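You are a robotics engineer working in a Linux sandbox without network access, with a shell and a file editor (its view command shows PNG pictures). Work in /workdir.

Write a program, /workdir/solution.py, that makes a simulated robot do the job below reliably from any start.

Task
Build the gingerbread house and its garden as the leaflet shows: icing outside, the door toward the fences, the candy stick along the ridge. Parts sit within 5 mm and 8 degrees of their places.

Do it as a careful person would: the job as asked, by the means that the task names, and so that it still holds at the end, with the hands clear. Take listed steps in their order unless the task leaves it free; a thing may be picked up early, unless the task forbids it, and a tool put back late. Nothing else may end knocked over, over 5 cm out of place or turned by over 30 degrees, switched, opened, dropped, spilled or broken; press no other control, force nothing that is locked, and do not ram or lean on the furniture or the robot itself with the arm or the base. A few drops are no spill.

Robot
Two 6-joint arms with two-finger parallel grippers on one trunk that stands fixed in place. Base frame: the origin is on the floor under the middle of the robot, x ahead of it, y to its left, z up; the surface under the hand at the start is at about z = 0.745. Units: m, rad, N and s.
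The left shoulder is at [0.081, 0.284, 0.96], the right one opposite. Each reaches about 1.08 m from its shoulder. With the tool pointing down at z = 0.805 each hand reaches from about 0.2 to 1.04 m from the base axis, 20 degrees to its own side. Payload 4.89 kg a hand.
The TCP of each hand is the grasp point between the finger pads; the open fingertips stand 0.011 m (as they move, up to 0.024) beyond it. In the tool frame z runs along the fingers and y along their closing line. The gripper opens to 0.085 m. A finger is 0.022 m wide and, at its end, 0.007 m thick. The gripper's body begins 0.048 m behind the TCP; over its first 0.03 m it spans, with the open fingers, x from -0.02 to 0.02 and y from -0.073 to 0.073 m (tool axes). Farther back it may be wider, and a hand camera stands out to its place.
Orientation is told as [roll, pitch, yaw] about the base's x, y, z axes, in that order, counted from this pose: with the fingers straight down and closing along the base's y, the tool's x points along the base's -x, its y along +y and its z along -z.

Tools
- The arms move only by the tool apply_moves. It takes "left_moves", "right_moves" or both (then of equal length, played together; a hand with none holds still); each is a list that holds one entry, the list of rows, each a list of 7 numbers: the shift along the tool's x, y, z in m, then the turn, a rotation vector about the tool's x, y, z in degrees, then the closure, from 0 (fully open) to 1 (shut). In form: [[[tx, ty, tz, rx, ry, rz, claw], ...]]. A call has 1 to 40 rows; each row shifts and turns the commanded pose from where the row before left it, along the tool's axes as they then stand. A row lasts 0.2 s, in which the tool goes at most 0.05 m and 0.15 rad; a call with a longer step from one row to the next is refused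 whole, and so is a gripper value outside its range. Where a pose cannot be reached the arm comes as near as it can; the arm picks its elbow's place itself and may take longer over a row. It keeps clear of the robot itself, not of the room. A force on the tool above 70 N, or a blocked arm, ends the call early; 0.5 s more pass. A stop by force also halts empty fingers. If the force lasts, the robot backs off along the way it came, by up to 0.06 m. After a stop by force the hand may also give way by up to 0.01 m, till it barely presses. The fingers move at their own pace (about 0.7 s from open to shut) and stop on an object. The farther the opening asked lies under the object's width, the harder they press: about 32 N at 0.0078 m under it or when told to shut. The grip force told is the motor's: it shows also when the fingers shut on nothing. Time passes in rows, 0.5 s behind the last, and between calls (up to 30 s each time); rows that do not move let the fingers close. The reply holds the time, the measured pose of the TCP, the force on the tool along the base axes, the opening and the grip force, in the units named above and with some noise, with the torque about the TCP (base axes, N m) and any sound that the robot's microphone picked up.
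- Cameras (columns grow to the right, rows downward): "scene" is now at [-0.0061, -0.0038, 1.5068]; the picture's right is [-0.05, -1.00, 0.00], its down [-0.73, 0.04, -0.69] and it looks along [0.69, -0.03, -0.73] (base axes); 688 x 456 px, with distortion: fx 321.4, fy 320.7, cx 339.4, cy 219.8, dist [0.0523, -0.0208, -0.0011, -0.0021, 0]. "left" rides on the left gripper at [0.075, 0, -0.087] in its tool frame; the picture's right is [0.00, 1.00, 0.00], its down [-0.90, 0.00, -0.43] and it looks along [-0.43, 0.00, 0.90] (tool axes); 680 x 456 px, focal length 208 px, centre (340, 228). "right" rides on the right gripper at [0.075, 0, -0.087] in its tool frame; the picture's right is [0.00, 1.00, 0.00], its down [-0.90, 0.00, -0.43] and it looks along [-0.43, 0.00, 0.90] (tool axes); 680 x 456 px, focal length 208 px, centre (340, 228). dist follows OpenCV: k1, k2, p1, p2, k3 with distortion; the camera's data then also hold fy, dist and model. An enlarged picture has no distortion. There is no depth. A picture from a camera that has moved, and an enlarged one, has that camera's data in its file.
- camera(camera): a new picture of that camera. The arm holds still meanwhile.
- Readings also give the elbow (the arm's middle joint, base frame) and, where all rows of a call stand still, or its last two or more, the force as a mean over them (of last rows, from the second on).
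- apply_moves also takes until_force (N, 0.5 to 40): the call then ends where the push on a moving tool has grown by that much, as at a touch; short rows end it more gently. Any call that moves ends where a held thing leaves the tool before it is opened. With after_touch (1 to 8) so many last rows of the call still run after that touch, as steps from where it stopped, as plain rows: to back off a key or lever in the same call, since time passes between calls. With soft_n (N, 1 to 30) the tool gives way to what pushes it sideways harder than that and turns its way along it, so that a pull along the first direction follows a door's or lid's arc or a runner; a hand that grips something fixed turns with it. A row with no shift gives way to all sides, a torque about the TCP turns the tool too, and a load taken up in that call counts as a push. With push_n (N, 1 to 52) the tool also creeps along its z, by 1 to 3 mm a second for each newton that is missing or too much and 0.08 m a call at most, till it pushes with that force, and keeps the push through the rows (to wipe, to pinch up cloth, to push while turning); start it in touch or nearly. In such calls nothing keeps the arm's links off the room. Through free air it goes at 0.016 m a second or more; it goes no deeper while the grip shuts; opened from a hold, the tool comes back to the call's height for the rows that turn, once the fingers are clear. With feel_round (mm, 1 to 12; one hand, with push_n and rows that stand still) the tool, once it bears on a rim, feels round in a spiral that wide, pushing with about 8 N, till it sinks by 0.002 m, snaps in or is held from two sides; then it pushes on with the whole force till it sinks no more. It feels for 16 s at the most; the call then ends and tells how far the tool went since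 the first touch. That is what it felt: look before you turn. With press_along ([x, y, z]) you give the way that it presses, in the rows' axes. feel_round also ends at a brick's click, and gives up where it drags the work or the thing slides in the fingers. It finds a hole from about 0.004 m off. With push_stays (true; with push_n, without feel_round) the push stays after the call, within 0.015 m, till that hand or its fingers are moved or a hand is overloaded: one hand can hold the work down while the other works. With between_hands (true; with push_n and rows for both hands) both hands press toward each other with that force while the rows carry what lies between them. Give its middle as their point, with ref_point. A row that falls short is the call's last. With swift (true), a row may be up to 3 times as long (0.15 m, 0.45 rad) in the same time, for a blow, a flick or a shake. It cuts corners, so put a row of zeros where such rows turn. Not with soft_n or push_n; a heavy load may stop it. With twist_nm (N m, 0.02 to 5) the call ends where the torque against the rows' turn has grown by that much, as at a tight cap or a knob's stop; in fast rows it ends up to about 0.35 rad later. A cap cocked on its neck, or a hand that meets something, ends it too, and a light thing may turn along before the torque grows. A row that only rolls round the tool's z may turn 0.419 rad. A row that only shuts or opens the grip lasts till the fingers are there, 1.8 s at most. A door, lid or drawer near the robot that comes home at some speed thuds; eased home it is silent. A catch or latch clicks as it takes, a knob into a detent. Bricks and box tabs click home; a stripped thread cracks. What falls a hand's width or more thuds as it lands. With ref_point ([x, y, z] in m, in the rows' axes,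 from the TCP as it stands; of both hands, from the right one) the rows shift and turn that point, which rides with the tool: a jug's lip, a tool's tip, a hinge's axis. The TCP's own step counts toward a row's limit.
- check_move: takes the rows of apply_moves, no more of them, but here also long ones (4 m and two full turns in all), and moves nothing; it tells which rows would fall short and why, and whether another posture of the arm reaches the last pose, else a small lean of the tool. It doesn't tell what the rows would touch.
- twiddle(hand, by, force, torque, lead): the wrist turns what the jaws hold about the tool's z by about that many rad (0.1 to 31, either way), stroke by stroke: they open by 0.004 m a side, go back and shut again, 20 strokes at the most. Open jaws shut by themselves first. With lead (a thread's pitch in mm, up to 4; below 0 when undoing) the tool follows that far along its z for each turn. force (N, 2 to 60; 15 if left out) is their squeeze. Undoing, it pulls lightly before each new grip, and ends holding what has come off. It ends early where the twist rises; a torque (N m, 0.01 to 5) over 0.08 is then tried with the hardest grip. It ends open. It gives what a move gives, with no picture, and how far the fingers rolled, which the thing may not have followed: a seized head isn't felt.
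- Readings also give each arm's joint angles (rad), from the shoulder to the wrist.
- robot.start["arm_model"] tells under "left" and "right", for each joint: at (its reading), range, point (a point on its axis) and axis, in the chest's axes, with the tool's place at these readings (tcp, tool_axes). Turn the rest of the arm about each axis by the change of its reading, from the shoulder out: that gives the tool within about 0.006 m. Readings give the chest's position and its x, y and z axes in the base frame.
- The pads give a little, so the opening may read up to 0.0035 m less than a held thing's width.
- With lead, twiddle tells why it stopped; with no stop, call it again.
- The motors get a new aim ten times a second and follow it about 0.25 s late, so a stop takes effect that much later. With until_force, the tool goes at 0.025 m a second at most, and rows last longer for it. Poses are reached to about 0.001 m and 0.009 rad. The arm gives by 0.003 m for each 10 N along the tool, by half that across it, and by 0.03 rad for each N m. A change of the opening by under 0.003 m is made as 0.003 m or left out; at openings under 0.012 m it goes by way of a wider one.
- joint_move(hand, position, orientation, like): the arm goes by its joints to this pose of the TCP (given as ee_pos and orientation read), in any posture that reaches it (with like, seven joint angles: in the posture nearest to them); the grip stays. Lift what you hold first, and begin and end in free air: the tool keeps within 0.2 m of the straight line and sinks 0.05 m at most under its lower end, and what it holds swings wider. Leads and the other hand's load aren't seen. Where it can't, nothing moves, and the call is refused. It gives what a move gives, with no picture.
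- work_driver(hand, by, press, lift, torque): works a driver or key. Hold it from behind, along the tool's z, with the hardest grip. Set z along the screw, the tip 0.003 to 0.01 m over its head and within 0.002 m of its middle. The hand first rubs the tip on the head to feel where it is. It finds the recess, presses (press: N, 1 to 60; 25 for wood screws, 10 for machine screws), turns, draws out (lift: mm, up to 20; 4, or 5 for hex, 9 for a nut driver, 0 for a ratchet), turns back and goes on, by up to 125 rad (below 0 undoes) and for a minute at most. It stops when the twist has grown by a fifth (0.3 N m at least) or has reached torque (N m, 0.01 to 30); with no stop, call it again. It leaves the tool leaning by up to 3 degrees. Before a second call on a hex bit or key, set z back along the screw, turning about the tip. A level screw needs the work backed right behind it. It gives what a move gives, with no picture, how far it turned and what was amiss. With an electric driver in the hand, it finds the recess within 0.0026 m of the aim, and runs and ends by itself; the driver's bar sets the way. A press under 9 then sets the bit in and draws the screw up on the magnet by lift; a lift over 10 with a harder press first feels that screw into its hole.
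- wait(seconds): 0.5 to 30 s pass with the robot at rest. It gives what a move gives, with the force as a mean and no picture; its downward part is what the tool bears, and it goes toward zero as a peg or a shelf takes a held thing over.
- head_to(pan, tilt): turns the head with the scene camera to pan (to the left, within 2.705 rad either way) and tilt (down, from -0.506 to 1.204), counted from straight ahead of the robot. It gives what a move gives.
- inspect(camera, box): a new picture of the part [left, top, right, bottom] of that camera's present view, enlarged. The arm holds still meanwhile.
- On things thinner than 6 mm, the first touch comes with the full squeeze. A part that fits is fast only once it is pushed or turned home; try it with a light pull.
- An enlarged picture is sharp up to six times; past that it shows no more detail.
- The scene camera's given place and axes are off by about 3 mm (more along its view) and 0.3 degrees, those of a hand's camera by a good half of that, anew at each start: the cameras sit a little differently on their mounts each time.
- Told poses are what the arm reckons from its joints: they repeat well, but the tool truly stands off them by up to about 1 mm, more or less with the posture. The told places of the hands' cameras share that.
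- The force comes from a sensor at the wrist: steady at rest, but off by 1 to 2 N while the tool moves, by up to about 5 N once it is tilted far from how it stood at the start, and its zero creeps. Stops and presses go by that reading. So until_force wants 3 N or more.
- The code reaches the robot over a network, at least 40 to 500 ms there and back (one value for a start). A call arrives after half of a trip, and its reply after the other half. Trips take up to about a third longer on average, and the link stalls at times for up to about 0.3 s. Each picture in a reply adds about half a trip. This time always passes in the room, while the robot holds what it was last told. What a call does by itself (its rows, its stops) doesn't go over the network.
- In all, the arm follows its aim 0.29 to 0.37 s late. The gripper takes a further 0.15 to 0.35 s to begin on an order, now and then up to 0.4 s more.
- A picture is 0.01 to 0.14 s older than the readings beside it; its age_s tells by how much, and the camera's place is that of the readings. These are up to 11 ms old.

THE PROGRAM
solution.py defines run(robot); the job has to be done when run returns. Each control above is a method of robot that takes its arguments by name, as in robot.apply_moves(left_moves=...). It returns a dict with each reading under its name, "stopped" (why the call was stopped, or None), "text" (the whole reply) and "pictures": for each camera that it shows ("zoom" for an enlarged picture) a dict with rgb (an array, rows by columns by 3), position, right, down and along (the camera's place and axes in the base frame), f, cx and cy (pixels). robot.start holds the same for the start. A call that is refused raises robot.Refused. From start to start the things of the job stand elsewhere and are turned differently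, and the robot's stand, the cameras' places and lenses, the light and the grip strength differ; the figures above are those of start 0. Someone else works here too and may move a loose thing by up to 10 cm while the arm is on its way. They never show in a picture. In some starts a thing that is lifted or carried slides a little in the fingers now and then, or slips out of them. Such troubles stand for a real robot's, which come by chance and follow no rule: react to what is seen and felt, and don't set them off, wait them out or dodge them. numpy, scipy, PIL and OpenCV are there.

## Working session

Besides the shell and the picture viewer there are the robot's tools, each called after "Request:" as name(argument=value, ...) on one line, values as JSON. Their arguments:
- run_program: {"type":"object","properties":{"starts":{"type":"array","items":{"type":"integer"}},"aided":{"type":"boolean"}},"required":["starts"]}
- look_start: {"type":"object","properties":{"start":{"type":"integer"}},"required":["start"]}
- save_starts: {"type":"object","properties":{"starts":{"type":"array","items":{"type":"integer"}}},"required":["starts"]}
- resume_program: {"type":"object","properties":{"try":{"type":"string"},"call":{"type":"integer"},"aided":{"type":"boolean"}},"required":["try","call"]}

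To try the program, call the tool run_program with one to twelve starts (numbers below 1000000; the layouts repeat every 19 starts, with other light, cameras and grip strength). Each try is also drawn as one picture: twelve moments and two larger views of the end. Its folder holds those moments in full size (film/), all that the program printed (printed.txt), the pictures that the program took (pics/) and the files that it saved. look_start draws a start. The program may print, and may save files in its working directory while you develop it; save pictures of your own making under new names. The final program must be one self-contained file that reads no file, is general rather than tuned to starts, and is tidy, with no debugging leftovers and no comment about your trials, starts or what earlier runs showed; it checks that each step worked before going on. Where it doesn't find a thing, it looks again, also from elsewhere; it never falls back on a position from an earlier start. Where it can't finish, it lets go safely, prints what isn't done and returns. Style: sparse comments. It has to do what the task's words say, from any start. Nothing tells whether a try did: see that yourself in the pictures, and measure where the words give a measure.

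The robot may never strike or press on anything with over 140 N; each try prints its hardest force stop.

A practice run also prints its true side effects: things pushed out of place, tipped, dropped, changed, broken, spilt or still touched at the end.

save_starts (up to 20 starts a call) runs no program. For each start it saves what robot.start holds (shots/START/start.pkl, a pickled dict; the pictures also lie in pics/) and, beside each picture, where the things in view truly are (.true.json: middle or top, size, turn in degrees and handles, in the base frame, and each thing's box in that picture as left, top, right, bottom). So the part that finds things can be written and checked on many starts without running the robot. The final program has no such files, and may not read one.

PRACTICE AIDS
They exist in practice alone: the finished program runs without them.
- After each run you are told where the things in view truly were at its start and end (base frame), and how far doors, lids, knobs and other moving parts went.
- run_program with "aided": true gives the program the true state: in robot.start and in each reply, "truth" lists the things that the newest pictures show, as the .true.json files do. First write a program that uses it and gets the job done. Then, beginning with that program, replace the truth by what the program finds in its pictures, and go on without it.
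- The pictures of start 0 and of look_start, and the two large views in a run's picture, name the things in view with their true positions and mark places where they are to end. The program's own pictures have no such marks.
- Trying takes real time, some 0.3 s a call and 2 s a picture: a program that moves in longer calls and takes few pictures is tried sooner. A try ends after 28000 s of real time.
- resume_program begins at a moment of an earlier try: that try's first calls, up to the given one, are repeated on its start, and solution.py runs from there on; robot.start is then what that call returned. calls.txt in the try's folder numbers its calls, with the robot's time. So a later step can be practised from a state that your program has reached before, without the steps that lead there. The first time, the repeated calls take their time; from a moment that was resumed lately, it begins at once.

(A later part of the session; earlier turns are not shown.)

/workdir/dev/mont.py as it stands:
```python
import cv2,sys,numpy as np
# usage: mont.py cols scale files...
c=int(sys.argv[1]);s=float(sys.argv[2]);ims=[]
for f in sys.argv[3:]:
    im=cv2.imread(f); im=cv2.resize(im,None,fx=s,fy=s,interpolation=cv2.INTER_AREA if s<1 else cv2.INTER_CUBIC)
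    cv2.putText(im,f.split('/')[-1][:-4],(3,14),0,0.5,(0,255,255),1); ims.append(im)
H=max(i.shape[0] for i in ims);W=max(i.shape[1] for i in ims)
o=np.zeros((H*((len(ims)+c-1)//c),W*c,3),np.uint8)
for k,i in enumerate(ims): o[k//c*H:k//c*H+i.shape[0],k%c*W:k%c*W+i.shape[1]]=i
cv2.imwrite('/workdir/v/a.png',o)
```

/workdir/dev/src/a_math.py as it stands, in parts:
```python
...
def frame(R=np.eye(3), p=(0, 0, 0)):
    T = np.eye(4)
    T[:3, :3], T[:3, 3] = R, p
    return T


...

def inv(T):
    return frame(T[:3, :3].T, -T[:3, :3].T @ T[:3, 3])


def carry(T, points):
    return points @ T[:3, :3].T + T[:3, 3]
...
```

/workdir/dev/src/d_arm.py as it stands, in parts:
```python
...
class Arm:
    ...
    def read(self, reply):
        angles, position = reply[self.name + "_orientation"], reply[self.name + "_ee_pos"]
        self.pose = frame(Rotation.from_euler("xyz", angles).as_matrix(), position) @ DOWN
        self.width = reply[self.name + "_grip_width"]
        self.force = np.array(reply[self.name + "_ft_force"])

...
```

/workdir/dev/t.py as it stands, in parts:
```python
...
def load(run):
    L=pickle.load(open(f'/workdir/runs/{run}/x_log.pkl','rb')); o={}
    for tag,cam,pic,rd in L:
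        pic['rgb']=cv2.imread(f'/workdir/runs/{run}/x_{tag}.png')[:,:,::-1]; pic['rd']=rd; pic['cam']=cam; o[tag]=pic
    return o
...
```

View /workdir/v/a.png

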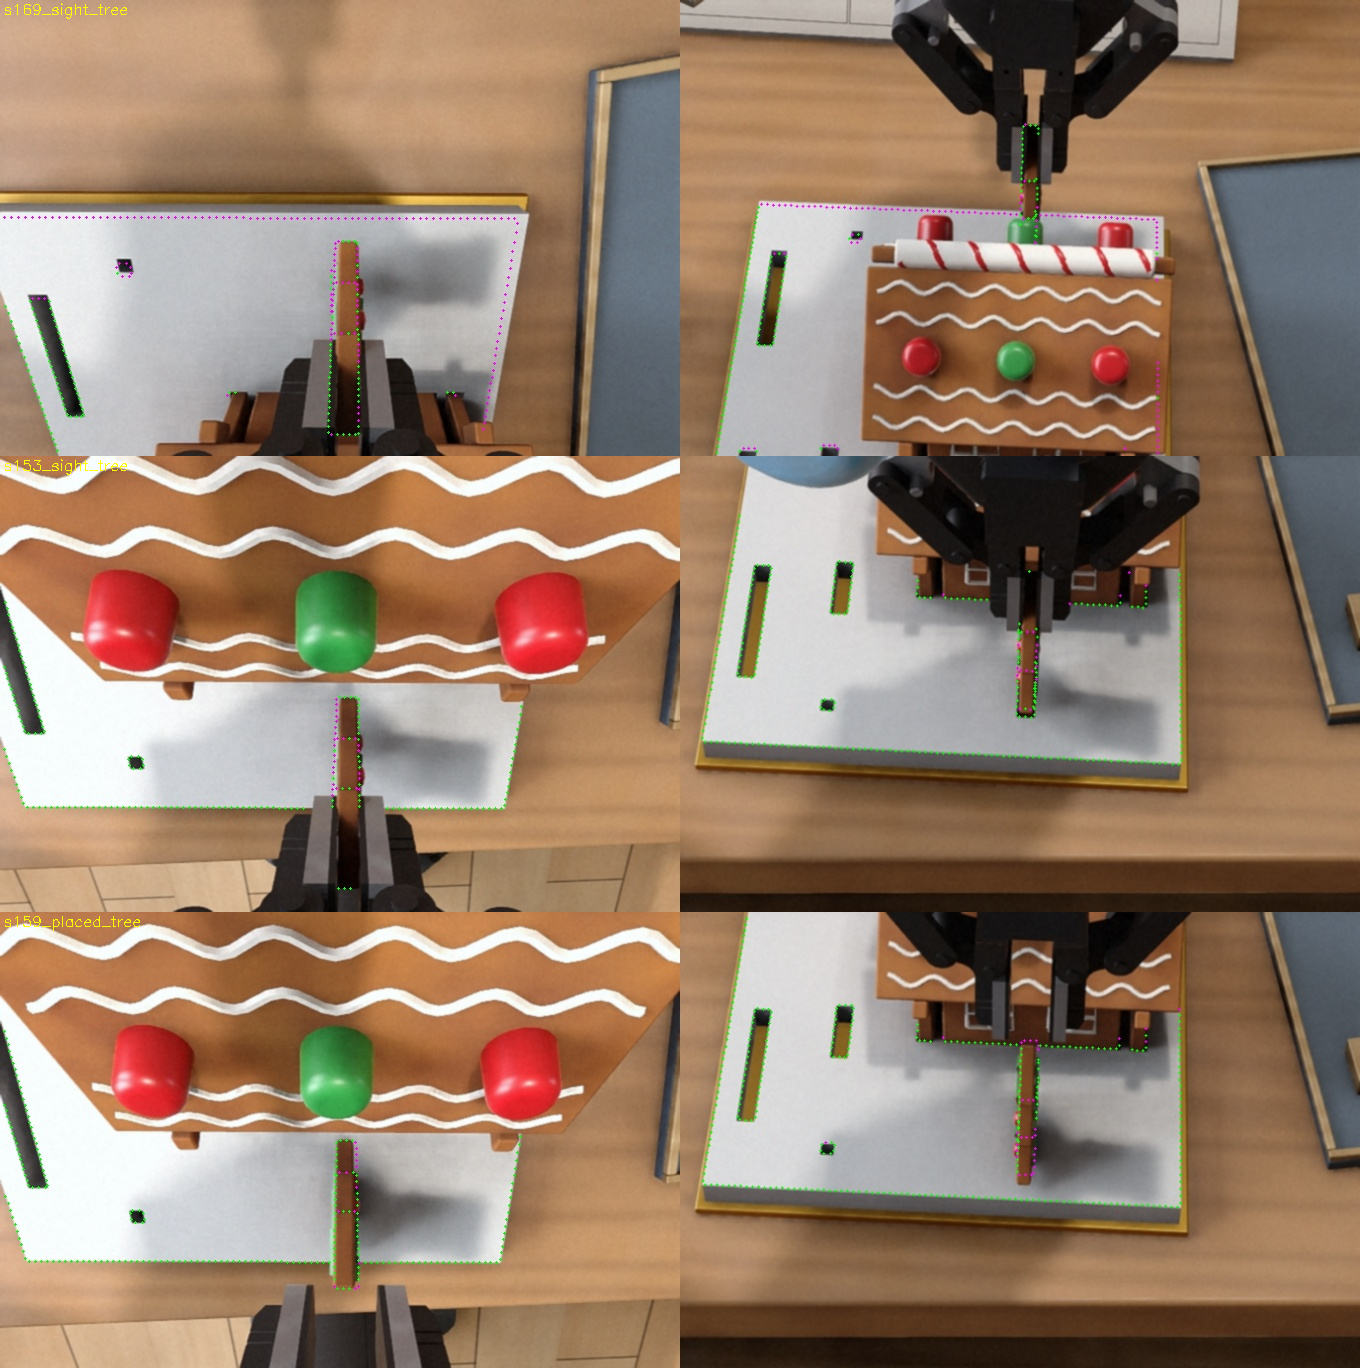

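```bash
cd /workdir; python3 -c "
import cv2
im=cv2.imread('runs/011_start5/s169_sight_tree.jpg')
a=cv2.resize(im[170:456,0:600],None,fx=2,fy=2,interpolation=cv2.INTER_CUBIC)
b=cv2.resize(im[170:456,680:1280],None,fx=2,fy=2,interpolation=cv2.INTER_CUBIC)
import numpy as np
cv2.imwrite('v/a.png',np.vstack([a,b]))"; cat runs/011_start5/printed.txt | head -60; grep -n "board\|base" runs/011_start5/log.txt | cut -c1-200 | head -50
```

```text
3:board base [625.99   8.54 741.54   0.     0.   176.61] [1.   0.49 0.31 0.37]
4:board rack [674.74 355.44 741.82  -0.     0.   -87.18] [0.99 0.51 0.23 0.31 0.17 0.16]
5:board tray [ 670.04 -265.07  744.77   -0.      0.    -83.35] [0.21 0.22 1.   0.74 0.69 0.61]
19:slot base lollipop 0.0 0.4 39
20:slot base roof 0.09 0.0 142
21:slot base roof 0.0 0.02 92
22:slot base lollipop 0.17 0.5 24
40:  board [ 0.01 -0.09  0.  ] 1.0 534
41:  board [-0.15 -0.6   0.05] 0.75 956
42:  board [-0.21 -1.04  0.02] 0.83 592
55:slot base lollipop 0.0 0.44 40
56:slot base roof 0.1 0.0 142
57:slot base roof 0.0 0.02 92
58:slot base lollipop 0.08 0.48 24
66:  board [-0.05  1.1  -0.09] 0.86 950
74:  board [-0.04  0.12  0.  ] 1.0 1109
75:sight gable slide [-0.08  0.2  -0.39 -0.17 -0.1  -0.12] 0.52 0.74 242 [0.37 0.11 0.48 0.11 0.52 0.1 ] base [623.14  11.45 751.     0.     0.   176.67] 1.0 [array([-0.2 , -0.09,  0.26,  0.01, -0.02,
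90:  board [1.   0.47 0.01] 0.98 1184
94:  board [-0.08  0.13  0.02] 0.94 1012
102:  board [-0.18 -0.36 -0.01] 1.0 650
103:sight gable slide [-1.46 -0.08 -0.38  0.04  0.63  0.14] 0.52 0.62 241 [0.38 0.11 0.59 0.12 0.56 0.11] base [622.33  11.59 751.     0.     0.   176.68] 1.0 [array([ 0.09, -0.02, -0.16, -0.02,  0.03
119:  board [-0.07  0.61  0.1 ] 0.99 687
123:  board [0.1  0.08 0.02] 0.95 937
131:  board [-0.29  0.34  0.04] 0.99 757
132:sight side slide [ 0.55 -0.02 -2.46 -0.22 -0.23  0.  ] 0.56 0.71 172 [0.28 0.11 0.32 0.14 0.43 0.14] base [622.56  10.61 751.     0.     0.   176.82] 0.99 [array([-0.12, -0.09,  0.1 ,  0.  , -0.  
139:  board [0.02 0.03 0.01] 0.99 784
143:  board [-0.07 -0.05 -0.02] 0.91 1650
151:  board [ 0.35 -0.47 -0.02] 0.96 690
152:sight side slide [-1.18  0.11 -0.46 -0.08 -0.32  0.11] 0.62 0.78 215 [0.26 0.11 0.27 0.15 0.31 0.13] base [622.31  11.07 751.     0.     0.   176.8 ] 0.97 [array([-0.09, -0.02,  0.02,  0.  , -0.01
159:  board [0.22 0.03 0.  ] 0.97 713
171:  board [-0.04  0.24  0.01] 0.98 381
172:sight roof slide [ 1.57 -0.01 -1.29 -2.73 -4.43 -0.58] 0.63 0.89 308 [0.23 0.11 0.32 0.49 0.37 0.16] base [622.07  10.81 751.     0.     0.   176.82] 0.99 [array([ 0.13,  0.05, -0.16, -0.01,  0.01
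178:  board [-0.15 -0.01 -0.01] 0.97 397
190:  board [ 0.48  0.26 -0.04] 0.98 539
191:sight roof slide [ 0.35 -0.06 -0.36 -0.15 -0.42 -0.93] 0.58 0.82 382 [0.24 0.11 0.18 0.15 0.12 0.21] base [621.64  10.57 751.     0.     0.   176.77] 0.97 [array([-0.07, -0.01, -0.03, -0.  ,  0.01
197:  board [0.1  0.05 0.01] 0.98 590
201:  board [ 0.22  0.96 -0.18] 0.88 163
209:  board [-0.23 -0.18  0.02] 0.98 623
210:sight candy slide [-0.27  1.04  0.15 -0.33  1.19  0.28] 0.66 0.74 223 [0.29 0.11 0.24 0.89 0.28 0.13] base [621.71  10.63 751.     0.     0.   176.8 ] 0.99 [array([-0.03,  0.05, -0.05, -0.  , -0. 
216:  board [-0.22 -0.14 -0.  ] 0.98 650
221:  board [ 0.96 -0.09  0.  ] 0.89 837
229:  board [-0.29 -0.05  0.03] 0.97 447
230:sight tree slide [-2.34  0.4  -0.03  0.06  1.38 -0.14] 0.52 0.86 118 [0.36 0.11 0.42 0.14 0.55 0.14] base [622.16  10.64 751.     0.     0.   176.82] 0.98 [array([ 0.11, -0.1 ,  0.22,  0.  ,  0.01
237:  board [-0.01 -0.19 -0.  ] 0.95 488
241:  board [ 0.15 -0.04  0.01] 0.86 1233
249:  board [-0.59 -0.53 -0.04] 0.87 415
250:sight tree slide [-2.64  0.38  0.01  0.14  1.28 -0.09] 0.57 0.8 140 [0.37 0.11 0.42 0.14 0.55 0.15] base [622.98  12.36 751.     0.     0.   176.87] 0.44 [array([-0.01, -0.04,  0.18,  0.01,  0.02,
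265:  board [-1.8  -3.19  0.05] 0.41 470
266:TROUBLE a board is not where it was
```

View /workdir/v/a.png

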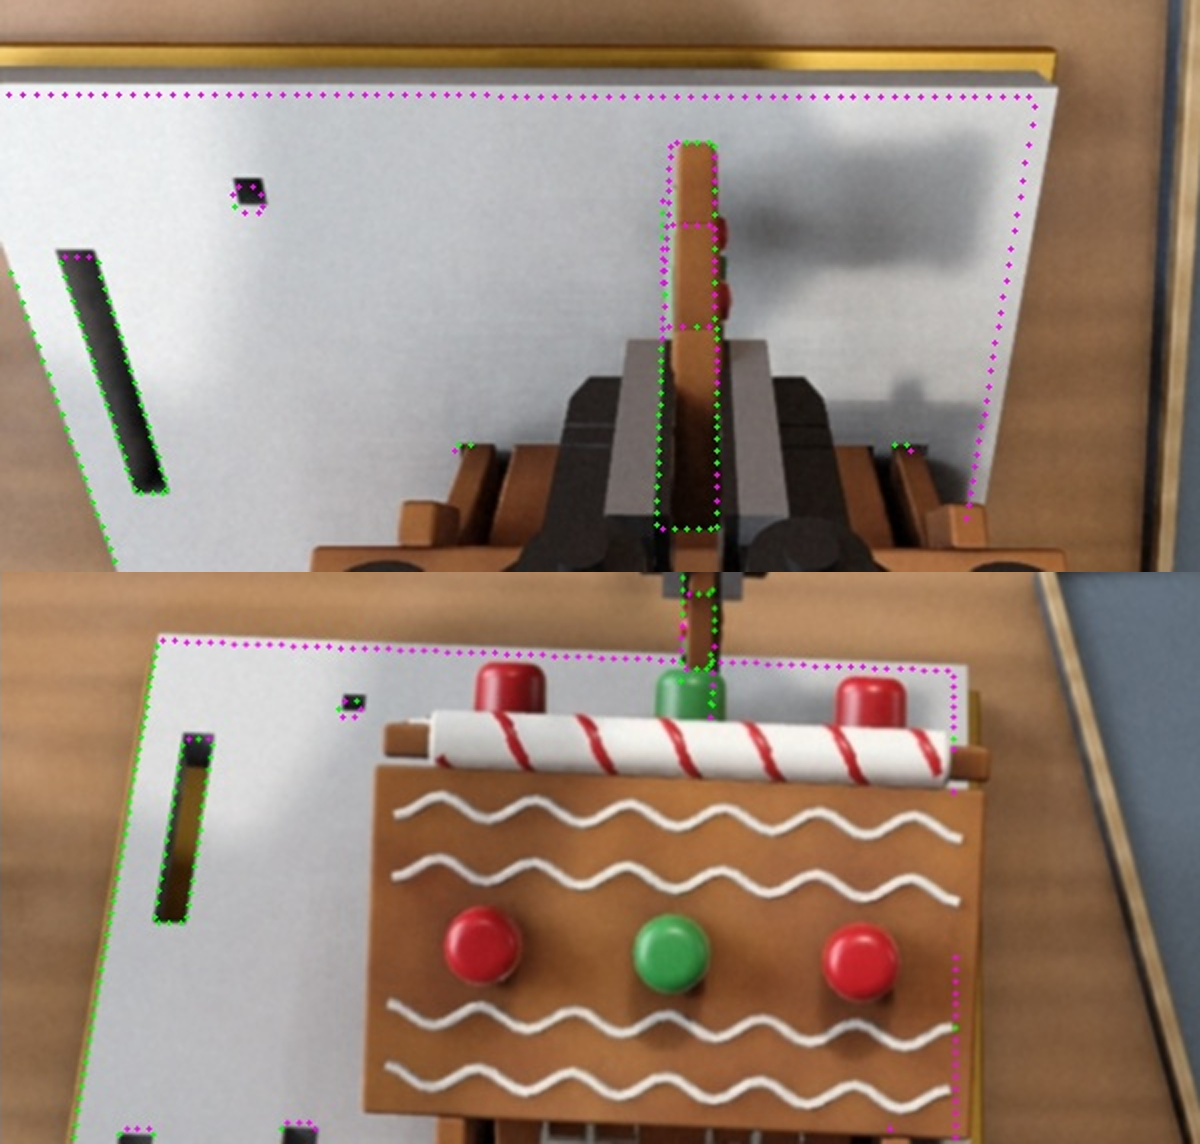

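```bash
cd /workdir; python3 - <<'E'
import re
p='dev/src/a_math.py'; s=open(p).read()
s=s.replace('''def inv(T):
    return frame(T[:3, :3].T, -T[:3, :3].T @ T[:3, 3])


''','').replace("import numpy as np\n","import numpy as np\nfrom numpy.linalg import inv\n")
open(p,'w').write(s)
E
python3 dev/mont.py 1 1 runs/011_start5/s029_fetch_gable.jpg runs/011_start5/s079_fetch_side.jpg runs/011_start5/s162_fetch_tree.jpg
```

```text
(no output)
```

View /workdir/v/a.png

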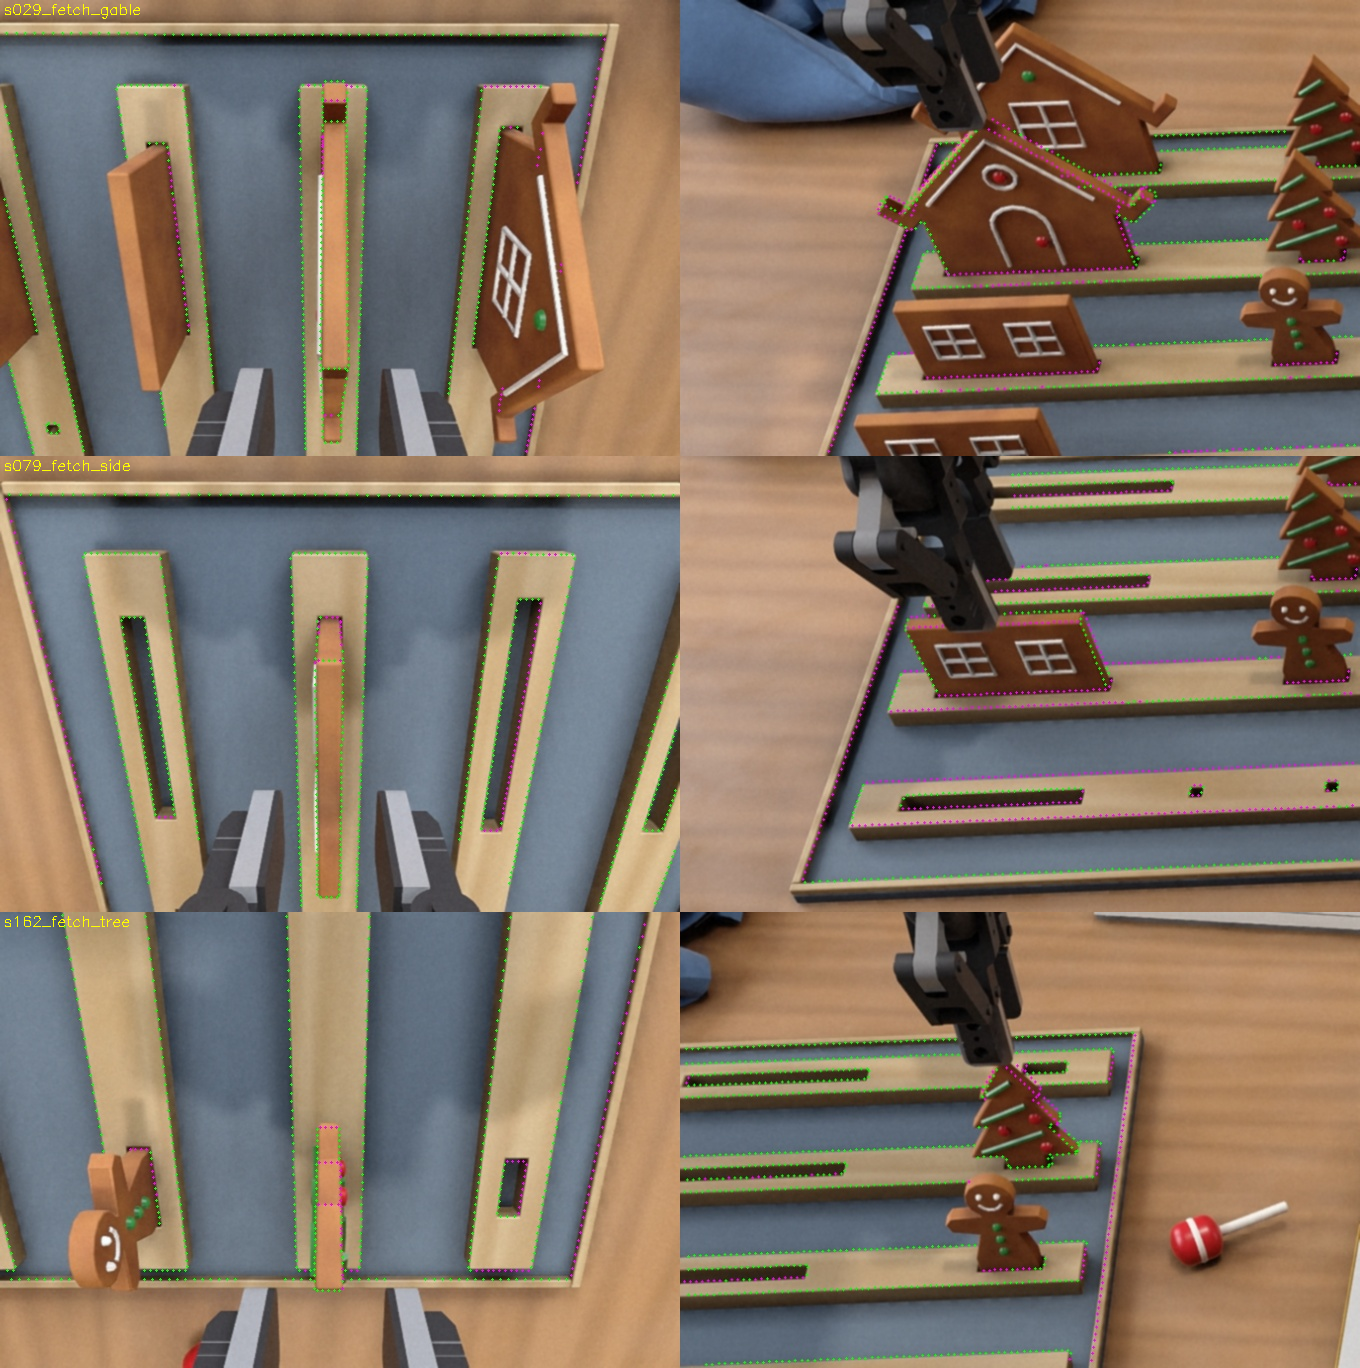

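```bash
cd /workdir; sed -n '62,160p' runs/011_start5/log.txt | cut -c1-210 | grep -v "^left\|^chest\|^head\|^right"; python3 - <<'E'
import json,glob
f=sorted(glob.glob('/workdir/shots/5/pics/*scene*.true.json'))
print(f)
d=json.load(open(f[0]))
for t in (d if isinstance(d,list) else d.get('things',d)): print(t)
E
```

```text
loose lollipop [514.62 208.8  756.87] [ 0.99 -0.07 -0.1 ] 0.95 0.8 78
loose lollipop [676.01 174.18 754.34] [-0.52  0.85  0.03] 0.92 0.74 60
PLAN gable ('left', 1.52894341779508e-05, array([  0.  ,   0.  ,  97.25,   0.  , 180.  ,   0.  ]))
    #27 67.3 l [704.  410.1 890.8] F [-0.1 -0.1  0.4] w 24.3 g 0.1   
  board [-0.05  1.1  -0.09] 0.86 950
fetch gable [705.76 409.63 750.98   0.04   0.06 -87.27] 0.82 0.78 373 [0.29 0.26 0.19 0.18 0.15 0.11]
    #30 69.5 l [705.1 409.9 890.9] F [-0.3  0.3  0.1] w 24.3 g 0.0   
    #31 72.2 l [705.7 410.1 849.7] F [-0.2  0.   0.1] w 24.3 g 0.0 {'until_force': 7}  
    #32 73.9 l [705.7 410.1 849.6] F [ 0.  -0.3  0.2] w 6.5 g 25.0   
hold [-0.58  0.05  1.37  0.01 -0.06  0.06]
    #33 75.6 l [705.6 410.2 865.4] F [ 0.2  0.6 -0.9] w 6.5 g 25.0   
    #34 82.6 l [625.1  23.5 867.1] F [ 0.1  0.6 -0.1] w 6.5 g 24.7   
  board [-0.04  0.12  0.  ] 1.0 1109
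sight gable slide [-0.08  0.2  -0.39 -0.17 -0.1  -0.12] 0.52 0.74 242 [0.37 0.11 0.48 0.11 0.52 0.1 ] base [623.14  11.45 751.     0.     0.   176.67] 1.0 [array([-0.2 , -0.09,  0.26,  0.01, -0.02, -0.01]), arr
    #37 84.7 l [625.   24.6 863.9] F [ 0.6  0.1 -0.1] w 6.5 g 24.8   
over [-0.8  -0.14 13.89  0.06  0.02  0.02]
    #38 86.4 l [624.6  24.5 857.7] F [ 0.3  0.4 -0.8] w 6.5 g 24.7 {'until_force': 4} stopped in row 4 (left hand): TOUCH [('stopped in row 4 (left hand)', "the force on the tool changed by as much as was asked
down [-0.31 -0.01  7.69  0.06 -0.04  0.02]
    #39 96.9 l [619.1  23.9 848.7] F [1.  0.4 1.3] w 5.9 g 24.8 {'push_n': 10, 'feel_round': 3, 'press_along': [-0.0026768951318030046, -0.0030275126461667863, 0.999991834166475]} stopped in row 2 (left hand): 
felt [ 2.28  0.81 -1.28 -0.    1.62 -0.27] 0.3301, 1.361]
the left tool went since the first touch: [-0.0055, -0.0003, 0.0012]
stopped in row 2 (left hand): it sank and bears again, or is held from two sides; the commanded pose is now the measured one
    #40 98.5 l [619.1  23.7 848.7] F [ 0.1  0.4 -0.7] w 15.9 g 0.1   
    #41 100.4 l [618.9  23.6 890.2] F [ 0.4  0.  -0.6] w 15.9 g 0.2   
  board [1.   0.47 0.01] 0.98 1184
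placed gable [ 0.55  0.57 -2.26 -0.1  -0.23  0.23] 0.81 0.79
PLAN gable ('left', 4.935990805143068e-07, array([  0.  ,   0.  ,  97.25,   0.  , 180.  ,   0.  ]))
    #44 106.6 l [770.6 413.  889.7] F [-0.1 -0.5  0.2] w 24.0 g 0.0   
  board [-0.08  0.13  0.02] 0.94 1012
fetch gable [770.7  412.92 750.99   0.02   0.1  -87.18] 0.84 0.77 367 [0.29 0.26 0.19 0.17 0.16 0.11]
    #47 108.7 l [771.5 412.2 889.7] F [-0.5 -0.3 -0.1] w 24.0 g 0.1   
    #48 111.4 l [771.4 412.2 848. ] F [ 0.  -0.3  0.1] w 24.0 g 0.0 {'until_force': 7}  
    #49 112.9 l [771.3 412.2 847.9] F [0. 0. 0.] w 6.5 g 24.8   
hold [ 0.61 -0.48 -0.34  0.16 -0.2  -0.03]
    #50 114.6 l [771.1 412.4 864.3] F [-0.3  0.1 -1.4] w 6.5 g 25.0   
    #51 121.8 l [619.1 -71.7 864.3] F [ 0.1 -0.1 -0.5] w 6.5 g 24.4   
  board [-0.18 -0.36 -0.01] 1.0 650
sight gable slide [-1.46 -0.08 -0.38  0.04  0.63  0.14] 0.52 0.62 241 [0.38 0.11 0.59 0.12 0.56 0.11] base [622.33  11.59 751.     0.     0.   176.68] 1.0 [array([ 0.09, -0.02, -0.16, -0.02,  0.03,  0.  ]), arr
    #54 123.9 l [620.2 -71.1 860.8] F [ 0.1 -0.1 -0.1] w 6.5 g 24.6   
over [ 1.52  0.04 12.49  0.21  0.08 -0.03]
    #55 125.5 l [619.4 -71.2 856.6] F [ 0.1 -0.3 -1. ] w 6.5 g 24.9 {'until_force': 4} stopped in row 4 (left hand): TOUCH [('stopped in row 4 (left hand)', "the force on the tool changed by as much as was aske
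down [ 0.73 -0.3   8.29  0.09  0.08 -0.03]
    #56 143.6 l [619.  -68.4 845.4] F [-1.2 -2.8  7.9] w 6.5 g 24.7 {'push_n': 10, 'feel_round': 3, 'press_along': [0.0074423449981072575, 0.0006066083445859338, 0.999972121375014]}  [('the left tool went since
felt [ 0.73  1.5  -2.91 -0.48 -0.26 -0.84] ht_grip_force: 0.1
the left tool went since the first touch: [-0.0007, 0.003, -0.0005]
    #57 145.5 l [619.  -68.5 845.4] F [ 0.   0.1 -0.1] w 15.9 g 0.1   
    #58 147.5 l [618.3 -67.7 883. ] F [-0.2  0.1 -0.6] w 15.9 g 0.0   
  board [-0.07  0.61  0.1 ] 0.99 687
placed gable [-0.43 -0.07 -2.25 -0.13  0.37 -0.65] 0.78 0.61
PLAN side ('left', 1.782608327581362e-06, array([  0.  ,   0.  ,  59.25,   0.  , 180.  ,   0.  ]))
    #61 153.4 l [575.4 404.6 837.8] F [0.6 0.1 0.4] w 24.0 g 0.1   
  board [0.1  0.08 0.02] 0.95 937
fetch side [575.99 403.59 750.96  -0.09   0.11 -87.18] 0.9 0.74 214 [0.37 0.31 0.19 0.39 0.24 0.15]
    #64 155.5 l [575.3 404.5 837.8] F [0.  0.2 0.3] w 24.0 g 0.1   
    #65 157.8 l [575.4 404.8 806.3] F [-0.3  0.1  0.3] w 24.0 g 0.1 {'until_force': 7}  
    #66 159.5 l [575.4 404.9 806.2] F [-0.3  0.   0.4] w 5.9 g 24.7   
hold [-1.35  0.67 -4.01  0.24  0.01 -0.14]
    #67 161.4 l [575.3 404.5 822.3] F [ 0.  -0.1 -0.6] w 5.9 g 24.6   
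    #68 167.2 l [578.8 -20.  818.1] F [ 0.1 -0.4 -0.1] w 5.9 g 24.9   
  board [-0.29  0.34  0.04] 0.99 757
sight side slide [ 0.55 -0.02 -2.46 -0.22 -0.23  0.  ] 0.56 0.71 172 [0.28 0.11 0.32 0.14 0.43 0.14] base [622.56  10.61 751.     0.     0.   176.82] 0.99 [array([-0.12, -0.09,  0.1 ,  0.  , -0.  ,  0.01]), arr
    #71 169.4 l [578.8 -20.1 816.9] F [ 0.5 -0.4  0.1] w 5.9 g 24.5   
over [-0.08 -0.29  8.2   0.01 -0.16 -0.21]
    #72 171.6 l [578.8 -20.3 803.9] F [ 0.4 -0.4  0.4] w 5.9 g 24.9 {'until_force': 4} stopped in row 5 (left hand): TOUCH [('stopped in row 5 (left hand)', "the force on the tool changed by as much as was aske
down [ 0.18 -0.27 -4.79  0.01 -0.21 -0.21]
    #73 173.1 l [578.8 -20.3 803.9] F [ 0.2 -0.2 -0.1] w 15.9 g 0.0   
    #74 174.8 l [578.8 -20.2 836. ] F [ 0.1  0.2 -0.2] w 15.9 g 0.1   
  board [0.02 0.03 0.01] 0.99 784
placed side [-0.34 -0.01 -2.45  0.36  0.17 -0.11] 0.81 0.74
PLAN side ('left', 5.010562850368425e-06, array([  0.  ,   0.  ,  59.25,   0.  , 180.  ,   0.  ]))
    #77 180.7 l [641.4 407.9 842.1] F [ 0.1 -0.1  0.5] w 24.0 g 0.0   
  board [-0.07 -0.05 -0.02] 0.91 1650
fetch side [640.88 406.83 750.99  -0.11   0.1  -87.22] 0.89 0.73 216 [0.34 0.32 0.19 0.4  0.23 0.15]
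    #80 182.8 l [641.3 407.8 842.1] F [ 0.3 -0.1  0.2] w 24.0 g 0.0   
    #81 185.1 l [641.1 407.2 811. ] F [0.2 0.3 0.1] w 24.0 g 0.1 {'until_force': 7}  
    #82 187.0 l [641.2 407.1 811. ] F [0.2 0.4 0. ] w 6.5 g 24.7   
hold [-0.25 -0.19  0.75  0.14  0.23  0.01]
    #83 188.8 l [641.1 407.3 826.9] F [-0.2 -0.2 -0.5] w 6.5 g 25.2   
    #84 197.4 l [662.9 -26.2 826.9] F [ 0.3  0.1 -0.1] w 6.5 g 25.2   
  board [ 0.35 -0.47 -0.02] 0.96 690
sight side slide [-1.18  0.11 -0.46 -0.08 -0.32  0.11] 0.62 0.78 215 [0.26 0.11 0.27 0.15 0.31 0.13] base [622.31  11.07 751.     0.     0.   176.8 ] 0.97 [array([-0.09, -0.02,  0.02,  0.  , -0.01,  0.01]), arr
    #87 199.5 l [662.8 -24.4 823.5] F [ 0.2  0.2 -0.3] w 6.5 g 24.8   
over [ 0.43 -0.92 12.04 -0.2   0.14 -0.  ]
    #88 201.4 l [662.7 -24.3 809.5] F [ 0.   0.1 -0.1] w 6.5 g 25.0 {'until_force': 4}  
down [ 0.52 -0.81 -1.96 -0.2   0.14 -0.  ]
    #89 202.9 l [662.7 -24.4 809.5] F [0.4 0.1 0. ] w 15.9 g 0.1   
    #90 204.6 l [662.6 -24.5 840.7] F [ 0.5 -0.2 -0.5] w 15.9 g 0.0   
  board [0.22 0.03 0.  ] 0.97 713
placed side [ 0.25  0.98 -1.46  1.59 -0.04  0.02] 0.89 0.77
['/workdir/shots/5/pics/000_scene.true.json']
{'name': 'slotted house base', 'centre': [0.623, 0.012, 0.753], 'size': [0.26, 0.21, 0.016], 'yaw': 177.0, 'tilt': 0, 'foot_top_z': [0.745, 0.761], 'box': [299, 197, 384, 279]}
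{'name': 'door gable', 'centre': [0.706, 0.41, 0.802], 'size': [0.129, 0.007, 0.103], 'yaw': -87.0, 'tilt': 0, 'foot_top_z': [0.751, 0.854], 'box': [179, 181, 226, 208]}
{'name': 'window gable', 'centre': [0.771, 0.413, 0.802], 'size': [0.129, 0.007, 0.103], 'yaw': -87.0, 'tilt': 0, 'foot_top_z': [0.751, 0.854], 'box': [185, 166, 230, 191]}
{'name': 'gingerbread side', 'centre': [0.641, 0.407, 0.778], 'size': [0.078, 0.007, 0.055], 'yaw': -87.0, 'tilt': 0, 'foot_top_z': [0.751, 0.806], 'box': [182, 211, 216, 225]}
{'name': 'gingerbread side', 'centre': [0.576, 0.404, 0.778], 'size': [0.078, 0.007, 0.055], 'yaw': -87.0, 'tilt': 0, 'foot_top_z': [0.751, 0.806], 'box': [174, 230, 211, 243]}
{'name': 'gingerbread tree', 'centre': [0.777, 0.278, 0.79], 'size': [0.05, 0.007, 0.078], 'yaw': -87.0, 'tilt': 0, 'foot_top_z': [0.751, 0.829], 'box': [248, 172, 266, 192]}
{'name': 'gingerbread tree', 'centre': [0.712, 0.275, 0.79], 'size': [0.05, 0.007, 0.078], 'yaw': -87.0, 'tilt': 0, 'foot_top_z': [0.751, 0.829], 'box': [245, 188, 263, 207]}
{'name': 'red lollipop', 'centre': [0.674, 0.173, 0.756], 'size': [0.021, 0.021, 0.058], 'yaw': -154.0, 'tilt': 93, 'foot_top_z': [0.743, 0.769], 'box': [278, 214, 299, 224]}
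{'name': 'red lollipop', 'centre': [0.515, 0.209, 0.756], 'size': [0.021, 0.021, 0.058], 'yaw': 85.0, 'tilt': 93, 'foot_top_z': [0.744, 0.768], 'box': [262, 254, 272, 274]}
{'name': 'gingerbread man', 'centre': [0.647, 0.272, 0.784], 'size': [0.046, 0.007, 0.067], 'yaw': -87.0, 'tilt': 0, 'foot_top_z': [0.751, 0.818], 'box': [240, 207, 258, 224]}
{'name': 'gingerbread fence', 'centre': [0.573, -0.213, 0.769], 'size': [0.06, 0.007, 0.037], 'yaw': -83.0, 'tilt': 0, 'foot_top_z': [0.751, 0.788], 'box': [420, 241, 445, 251]}
{'name': 'gingerbread fence', 'centre': [0.585, -0.317, 0.769], 'size': [0.06, 0.007, 0.037], 'yaw': -83.0, 'tilt': 0, 'foot_top_z': [0.751, 0.788], 'box': [460, 238, 486, 248]}
{'name': 'gingerbread roof', 'centre': [0.705, -0.18, 0.761], 'size': [0.073, 0.13, 0.021], 'yaw': -83.0, 'tilt': 0, 'foot_top_z': [0.751, 0.772], 'box': [396, 196, 432, 231]}
{'name': 'gingerbread roof', 'centre': [0.717, -0.284, 0.761], 'size': [0.073, 0.13, 0.021], 'yaw': -83.0, 'tilt': 0, 'foot_top_z': [0.751, 0.772], 'box': [431, 193, 469, 229]}
{'name': 'candy stick', 'centre': [0.725, -0.359, 0.765], 'size': [0.012, 0.11, 0.012], 'yaw': -83.0, 'tilt': 0, 'foot_top_z': [0.759, 0.771], 'box': [469, 192, 485, 222]}
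{'name': 'roof board', 'centre': [0.669, -0.262, 0.755], 'size': [0.26, 0.27, 0.02], 'yaw': -83.0, 'tilt': 0, 'foot_top_z': [0.745, 0.765], 'box': [389, 187, 510, 268]}
```

```bash
cd /workdir; sed -n '50,58p' runs/011_start5/calls.txt | cut -c1-150; python3 - <<'E'
import json,glob,pickle
for s in range(19):
    d=json.load(open(f'/workdir/shots/{s}/pics/000_scene.true.json'))
    d=d if isinstance(d,list) else d['things']
    print(s,' | '.join(f"{t['name'][-6:]} {t['centre'][0]:.3f},{t['centre'][1]:.3f},{t['centre'][2]:.3f} y{t['yaw']:.0f}"+(f" t{t['tilt']}" if t['tilt'] else '') for t in d if 'base' in t['name'] or 'lolli' in t['name'] or 'board' in t['name'] or 'rack' in t['name'] or 'door' in t['name']))
f=open('runs/011_start5/calls.pkl','rb')
for k in range(30):
    n,kw,r=pickle.load(f)
    if k in(27,28,29): print(n,{a:b for a,b in r.items() if a not in('pictures','text')})
E
cat > solution.py <<'E'
import numpy as np
from scipy.spatial.transform import Rotation
def run(robot):
    r=robot.start
    p0=np.array(r['left_ee_pos']); R=Rotation.from_euler('xyz',r['left_orientation']).as_matrix()@np.diag([-1,1,-1.])
    p0=p0+R@np.array([0,0,-0.002])
    cur=lambda:(R.T@(np.array(r['left_ee_pos'])-p0))*1000
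    def mv(t,n=1,**k):
        nonlocal r
        d=(np.array(t)-cur())/1000/n
        r=robot.apply_moves(left_moves=[[[*map(float,d),0,0,0,1]]*n],**k)
    for x,y in [(0,0),(1,0),(2,0),(3,0),(4,0),(-1,0),(-2,0),(-3,0),(1.2,0.5),(1.2,1),(1.2,1.5),(1.2,2),(1.2,-0.5),(1.2,-1),(1.2,-1.5),(1.2,-2)]:
        mv((cur()[0],cur()[1],0)); o=[]
        for _ in range(3):
            mv((x,y,0)); o.append(cur().round(1).tolist())
            if abs(cur()-(x,y,0)).max()<0.25: break
        mv((x,y,11),5,until_force=3)
        print((x,y),o,'->',cur().round(1),r['left_ft_force'],r['left_torque'],bool(r['stopped']))
E
```

```text
50 114.6 s apply_moves
51 121.8 s apply_moves
52 122.0 s inspect
53 122.5 s inspect
54 123.9 s apply_moves
55 125.5 s apply_moves
56 143.6 s apply_moves
57 145.5 s apply_moves
58 147.5 s apply_moves
0 e base 0.751,-0.052,0.753 y-98 |  gable 0.745,0.311,0.802 y-94 | llipop 0.702,0.221,0.762 y159 t93 | llipop 0.580,0.143,0.762 y-174 t93 |  board 0.663,-0.349,0.755 y-90
1 e base 0.701,-0.058,0.753 y-93 |  gable 0.685,0.295,0.802 y-90 | llipop 0.530,-0.013,0.756 y61 t93 | llipop 0.629,0.106,0.756 y-83 t93 |  board 0.650,0.245,0.753 y-90
2 e base 0.733,-0.051,0.753 y-90 |  gable 0.685,0.295,0.802 y-90 | llipop 0.555,0.205,0.780 y-90 | llipop 0.706,0.086,0.756 y-59 t93 |  board 0.650,0.245,0.753 y-90
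3 e base 0.742,-0.105,0.753 y93 |  gable 0.735,0.245,0.802 y-90 | llipop 0.605,0.155,0.780 y-90 | llipop 0.578,-0.002,0.756 y68 t93 |  board 0.700,0.195,0.753 y-90
4 e base 0.591,-0.052,0.753 y89 |  gable 0.688,0.314,0.802 y-88 | llipop 0.580,0.195,0.763 y39 t94 | llipop 0.604,0.112,0.756 y95 t93 |  board 0.655,0.263,0.753 y-88
5 e base 0.623,0.012,0.753 y177 |  gable 0.706,0.410,0.802 y-87 | llipop 0.674,0.173,0.756 y-154 t93 | llipop 0.515,0.209,0.756 y85 t93 |  board 0.669,-0.262,0.755 y-83
6 e base 0.753,-0.065,0.753 y-92 |  gable 0.705,0.316,0.802 y-87 | llipop 0.570,0.183,0.764 y-126 t97 | llipop 0.687,0.157,0.762 y-148 t93 |  board 0.673,0.264,0.753 y-87
7 e base 0.744,-0.119,0.753 y-90 |  gable 0.742,0.239,0.802 y-94 | llipop 0.605,0.159,0.780 y-94 | llipop 0.629,0.112,0.762 y4 t93 |  board 0.703,0.191,0.753 y-94
8 e base 0.646,-0.031,0.753 y4 |  gable 0.685,0.295,0.802 y-90 | llipop 0.656,0.113,0.762 y172 t93 | llipop 0.500,0.104,0.756 y-140 t93 |  board 0.650,0.245,0.753 y-90
9 e base 0.756,-0.078,0.753 y179 |  gable 0.735,0.245,0.802 y-90 | llipop 0.621,0.142,0.763 y115 t95 | llipop 0.575,0.077,0.762 y158 t93 |  board 0.700,0.195,0.753 y-90
10 e base 0.683,-0.063,0.753 y-16 |  gable 0.699,0.295,0.802 y-88 | llipop 0.591,0.148,0.763 y77 t95 | llipop 0.671,0.150,0.762 y161 t93 |  board 0.650,-0.345,0.755 y-90
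11 e base 0.643,-0.058,0.753 y172 |  gable 0.714,0.286,0.802 y-88 | llipop 0.569,0.075,0.756 y102 t93 | llipop 0.589,0.132,0.780 y-88 |  board 0.682,-0.354,0.755 y-92
12 e base 0.725,-0.107,0.753 y-177 |  gable 0.734,0.257,0.802 y-88 | llipop 0.557,0.132,0.756 y-173 t93 | llipop 0.580,0.054,0.756 y-59 t93 |  board 0.701,0.206,0.753 y-88
13 e base 0.716,-0.121,0.753 y-3 |  gable 0.676,0.258,0.802 y-84 | llipop 0.663,0.089,0.762 y-141 t93 | llipop 0.538,0.019,0.756 y170 t93 |  board 0.634,-0.398,0.755 y-85
14 e base 0.757,-0.158,0.753 y-90 |  gable 0.685,0.195,0.802 y-90 | llipop 0.536,0.109,0.764 y-44 t89 | llipop 0.515,-0.019,0.756 y117 t93 |  board 0.650,0.145,0.753 y-90
15 e base 0.701,-0.057,0.753 y3 |  gable 0.704,0.312,0.802 y-89 | llipop 0.493,0.123,0.756 y-6 t93 | llipop 0.553,0.161,0.762 y-7 t93 |  board 0.670,0.261,0.753 y-89
16 e base 0.694,-0.019,0.753 y-90 |  gable 0.757,0.375,0.802 y-91 | llipop 0.749,0.155,0.756 y78 t93 | llipop 0.607,0.211,0.762 y-156 t93 |  board 0.713,-0.298,0.755 y-91
17 e base 0.725,-0.050,0.753 y-90 |  gable 0.755,0.330,0.802 y-92 | llipop 0.721,0.184,0.762 y-2 t93 | llipop 0.608,0.114,0.756 y-89 t93 |  board 0.683,-0.361,0.755 y-87
18 e base 0.687,-0.016,0.753 y-89 |  gable 0.677,0.355,0.802 y-87 | llipop 0.501,0.246,0.756 y150 t93 | llipop 0.593,0.174,0.758 y7 t98 |  board 0.620,-0.307,0.755 y-84
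apply_moves {'stopped': None, 't': 67.3, 'left_ee_pos': [0.704, 0.4101, 0.8908], 'left_orientation': [0.0, 0.002, -1.522], 'left_ft_force': [-0.1, -0.1, 0.4], 'left_torque': [0.0, -0.01, 0.01], 'left_grip_width': 0.0243, 'left_grip_force': 0.1, 'left_joint angles': [-0.194, 0.478, 0.0, 1.642, 2.119, 1.573, -1.716], 'left_elbow': [0.2531, 0.4511, 1.337], 'right_ee_pos': [0.42, -0.5203, 1.0803], 'right_orientation': [0.002, 0.0, -0.002], 'right_ft_force': [0.6, 0.7, 0.1], 'right_torque': [-0.11, 0.09, 0.01], 'right_grip_width': 0.0235, 'right_grip_force': 0.0, 'right_joint angles': [-0.639, -0.339, 0.0, 2.007, 1.667, 1.569, -0.637], 'right_elbow': [-0.0489, -0.3301, 1.361], "left joints allow a turn about the tool's z of": [1.222, -4.712], 'chest position': [0.0, 0.0, 0.9599], 'chest axes': [[1.0, -0.0001, 0.0], [0.0001, 1.0, 0.0], [0.0, 0.0, 1.0]], 'head pan, tilt': [0.002, 0.85]}
inspect {'stopped': None, '2.75 times; it has an f, cx and cy of its own': ''}
inspect {'stopped': None, '5.98 times; it has an f, cx and cy of its own': ''}
```

Request:
resume_program(try="011_start5", call=54)

```text
start 5: the program ran to its end; ended at 221 s after 77 calls; force stops 0; side effects: gb back is still touched; picture: runs/012_start5/film.png
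truly, at the start (base frame, m): slotted house base middle [0.623, 0.012, 0.753], turned 177.0 degrees; door gable middle [0.706, 0.41, 0.802], turned -87.0 degrees; window gable middle [0.771, 0.413, 0.802], turned -87.0 degrees; gingerbread side middle [0.641, 0.407, 0.778], turned -87.0 degrees; gingerbread side middle [0.576, 0.404, 0.778], turned -87.0 degrees; gingerbread tree middle [0.777, 0.278, 0.79], turned -87.0 degrees; gingerbread tree middle [0.712, 0.275, 0.79], turned -87.0 degrees; red lollipop middle [0.674, 0.173, 0.756], turned -154.0 degrees; red lollipop middle [0.515, 0.209, 0.756], turned 85.0 degrees; gingerbread man middle [0.647, 0.272, 0.784], turned -87.0 degrees; gingerbread fence middle [0.573, -0.213, 0.769], turned -83.0 degrees; gingerbread fence middle [0.585, -0.317, 0.769], turned -83.0 degrees; gingerbread roof middle [0.705, -0.18, 0.761], turned -83.0 degrees; gingerbread roof middle [0.717, -0.284, 0.761], turned -83.0 degrees; candy stick middle [0.725, -0.359, 0.765], turned -83.0 degrees; roof board middle [0.669, -0.262, 0.755], turned -83.0 degrees
truly, at the end (base frame, m): slotted house base middle [0.622, 0.012, 0.753], turned 177.0 degrees; door gable middle [0.622, 0.024, 0.8], turned 177.0 degrees; window gable middle [0.616, -0.073, 0.813], turned -4.0 degrees; gingerbread side middle [0.641, 0.407, 0.778], turned -87.0 degrees; gingerbread side middle [0.576, 0.404, 0.778], turned -87.0 degrees; gingerbread tree middle [0.777, 0.278, 0.79], turned -87.0 degrees; gingerbread tree middle [0.712, 0.275, 0.79], turned -87.0 degrees; red lollipop middle [0.674, 0.173, 0.756], turned -154.0 degrees; red lollipop middle [0.515, 0.209, 0.756], turned 85.0 degrees; gingerbread man middle [0.647, 0.272, 0.784], turned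 -87.0 degrees; gingerbread fence middle [0.573, -0.213, 0.769], turned -83.0 degrees; gingerbread fence middle [0.585, -0.317, 0.769], turned -83.0 degrees; gingerbread roof middle [0.705, -0.18, 0.761], turned -83.0 degrees; gingerbread roof middle [0.717, -0.284, 0.761], turned -83.0 degrees; candy stick middle [0.725, -0.359, 0.765], turned -83.0 degrees; roof board middle [0.669, -0.262, 0.755], turned -83.0 degrees
(0, 0) [[0.1, -0.0, -0.0]] -> [0.4 0.1 6.1] [-0.9, -0.2, 0.3] [0.04, 0.0, 0.0] True
(1, 0) [[0.5, 0.1, -0.1], [1.4, 0.1, -0.1], [1.4, 0.1, -0.0]] -> [ 0.7 -0.1  6.5] [0.3, 0.0, -0.6] [0.0, 0.08, -0.01] True
(2, 0) [[1.9, -0.1, -0.3], [1.8, -0.1, -0.2]] -> [ 1.8 -0.2 11.1] [0.3, 0.2, -0.4] [-0.03, 0.05, 0.02] False
(3, 0) [[2.8, -0.1, -0.7], [3.7, -0.4, 0.6], [2.8, -0.1, -0.4]] -> [ 2.6 -0.1 10.6] [0.2, 0.1, -0.2] [-0.01, 0.03, 0.02] False
(4, 0) [[4.4, -0.6, -0.0], [4.0, 0.4, 0.1], [4.1, 0.4, 0.1]] -> [ 4.3 -0.7  4.4] [0.1, -0.3, 0.2] [0.04, 0.02, 0.01] True
(-1, 0) [[-1.3, 0.5, -0.5], [-1.4, -0.2, 0.5], [-1.4, -0.4, -0.6]] -> [-1.1  0.5  5.4] [-0.3, -0.2, 1.1] [0.02, -0.07, 0.0] True
(-2, 0) [[-1.0, 0.4, 0.0], [-2.0, -0.6, 0.0], [-3.0, 0.3, -0.1]] -> [-2.   0.2  5.3] [0.3, 0.2, 0.9] [-0.05, -0.05, 0.01] True
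(-3, 0) [[-3.0, 0.3, 0.4], [-3.0, -0.7, -0.7], [-3.0, 0.4, 0.7]] -> [-2.9 -0.7  5.6] [0.4, 0.1, 0.4] [-0.01, 0.03, 0.0] True
(1.2, 0.5) [[0.8, 1.0, -0.5], [2.0, 0.3, 0.5], [0.7, 0.5, 0.1]] -> [1.1 0.3 6.8] [0.2, 0.4, -0.3] [-0.06, 0.05, -0.01] True
(1.2, 1) [[1.2, 1.4, -0.2], [1.3, 1.3, -0.1], [1.2, 0.4, 0.2]] -> [ 1.3  0.7 11.3] [0.1, 0.0, 0.0] [-0.07, 0.03, 0.02] False
(1.2, 1.5) [[1.2, 1.9, 0.2], [1.4, 1.0, -0.3], [1.3, 1.1, -0.3]] -> [0.9 2.3 4.4] [0.6, -0.3, 0.0] [0.04, 0.09, 0.01] True
(1.2, 2) [[0.7, 2.2, 0.0], [1.8, 1.1, 0.2], [1.0, 2.3, -0.9]] -> [1.1 2.1 4.4] [0.1, -0.4, 0.7] [0.05, 0.09, 0.01] True
(1.2, -0.5) [[1.1, -0.9, 0.2], [1.1, -1.0, -0.0], [1.1, 0.2, 0.3]] -> [ 1.1 -0.1 10.3] [-0.1, -0.2, -0.1] [0.02, 0.06, 0.02] False
(1.2, -1) [[1.0, -1.5, -0.4], [1.2, -0.7, 0.5], [1.3, -1.1, -0.5]] -> [ 1.4 -0.8 10.4] [0.8, 0.3, 0.4] [0.05, 0.09, 0.04] False
(1.2, -1.5) [[1.4, -1.8, -0.2], [1.4, -1.8, -0.3], [0.7, -1.2, 0.7]] -> [ 1.3 -1.1  6.4] [0.3, 0.8, -0.7] [0.05, 0.08, 0.02] True
(1.2, -2) [[1.0, -2.0, 0.4], [1.2, -1.0, -0.6], [1.0, -2.0, -0.3]] -> [ 1.7 -2.4  4.3] [0.6, 0.1, 0.4] [-0.08, 0.11, 0.01] True
```

```bash
cd /workdir; python3 dev/mont.py 1 1 runs/011_start5/s036_sight_gable.jpg runs/011_start5/s053_sight_gable.jpg runs/011_start5/s086_sight_side.jpg
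```

```text
(no output)
```

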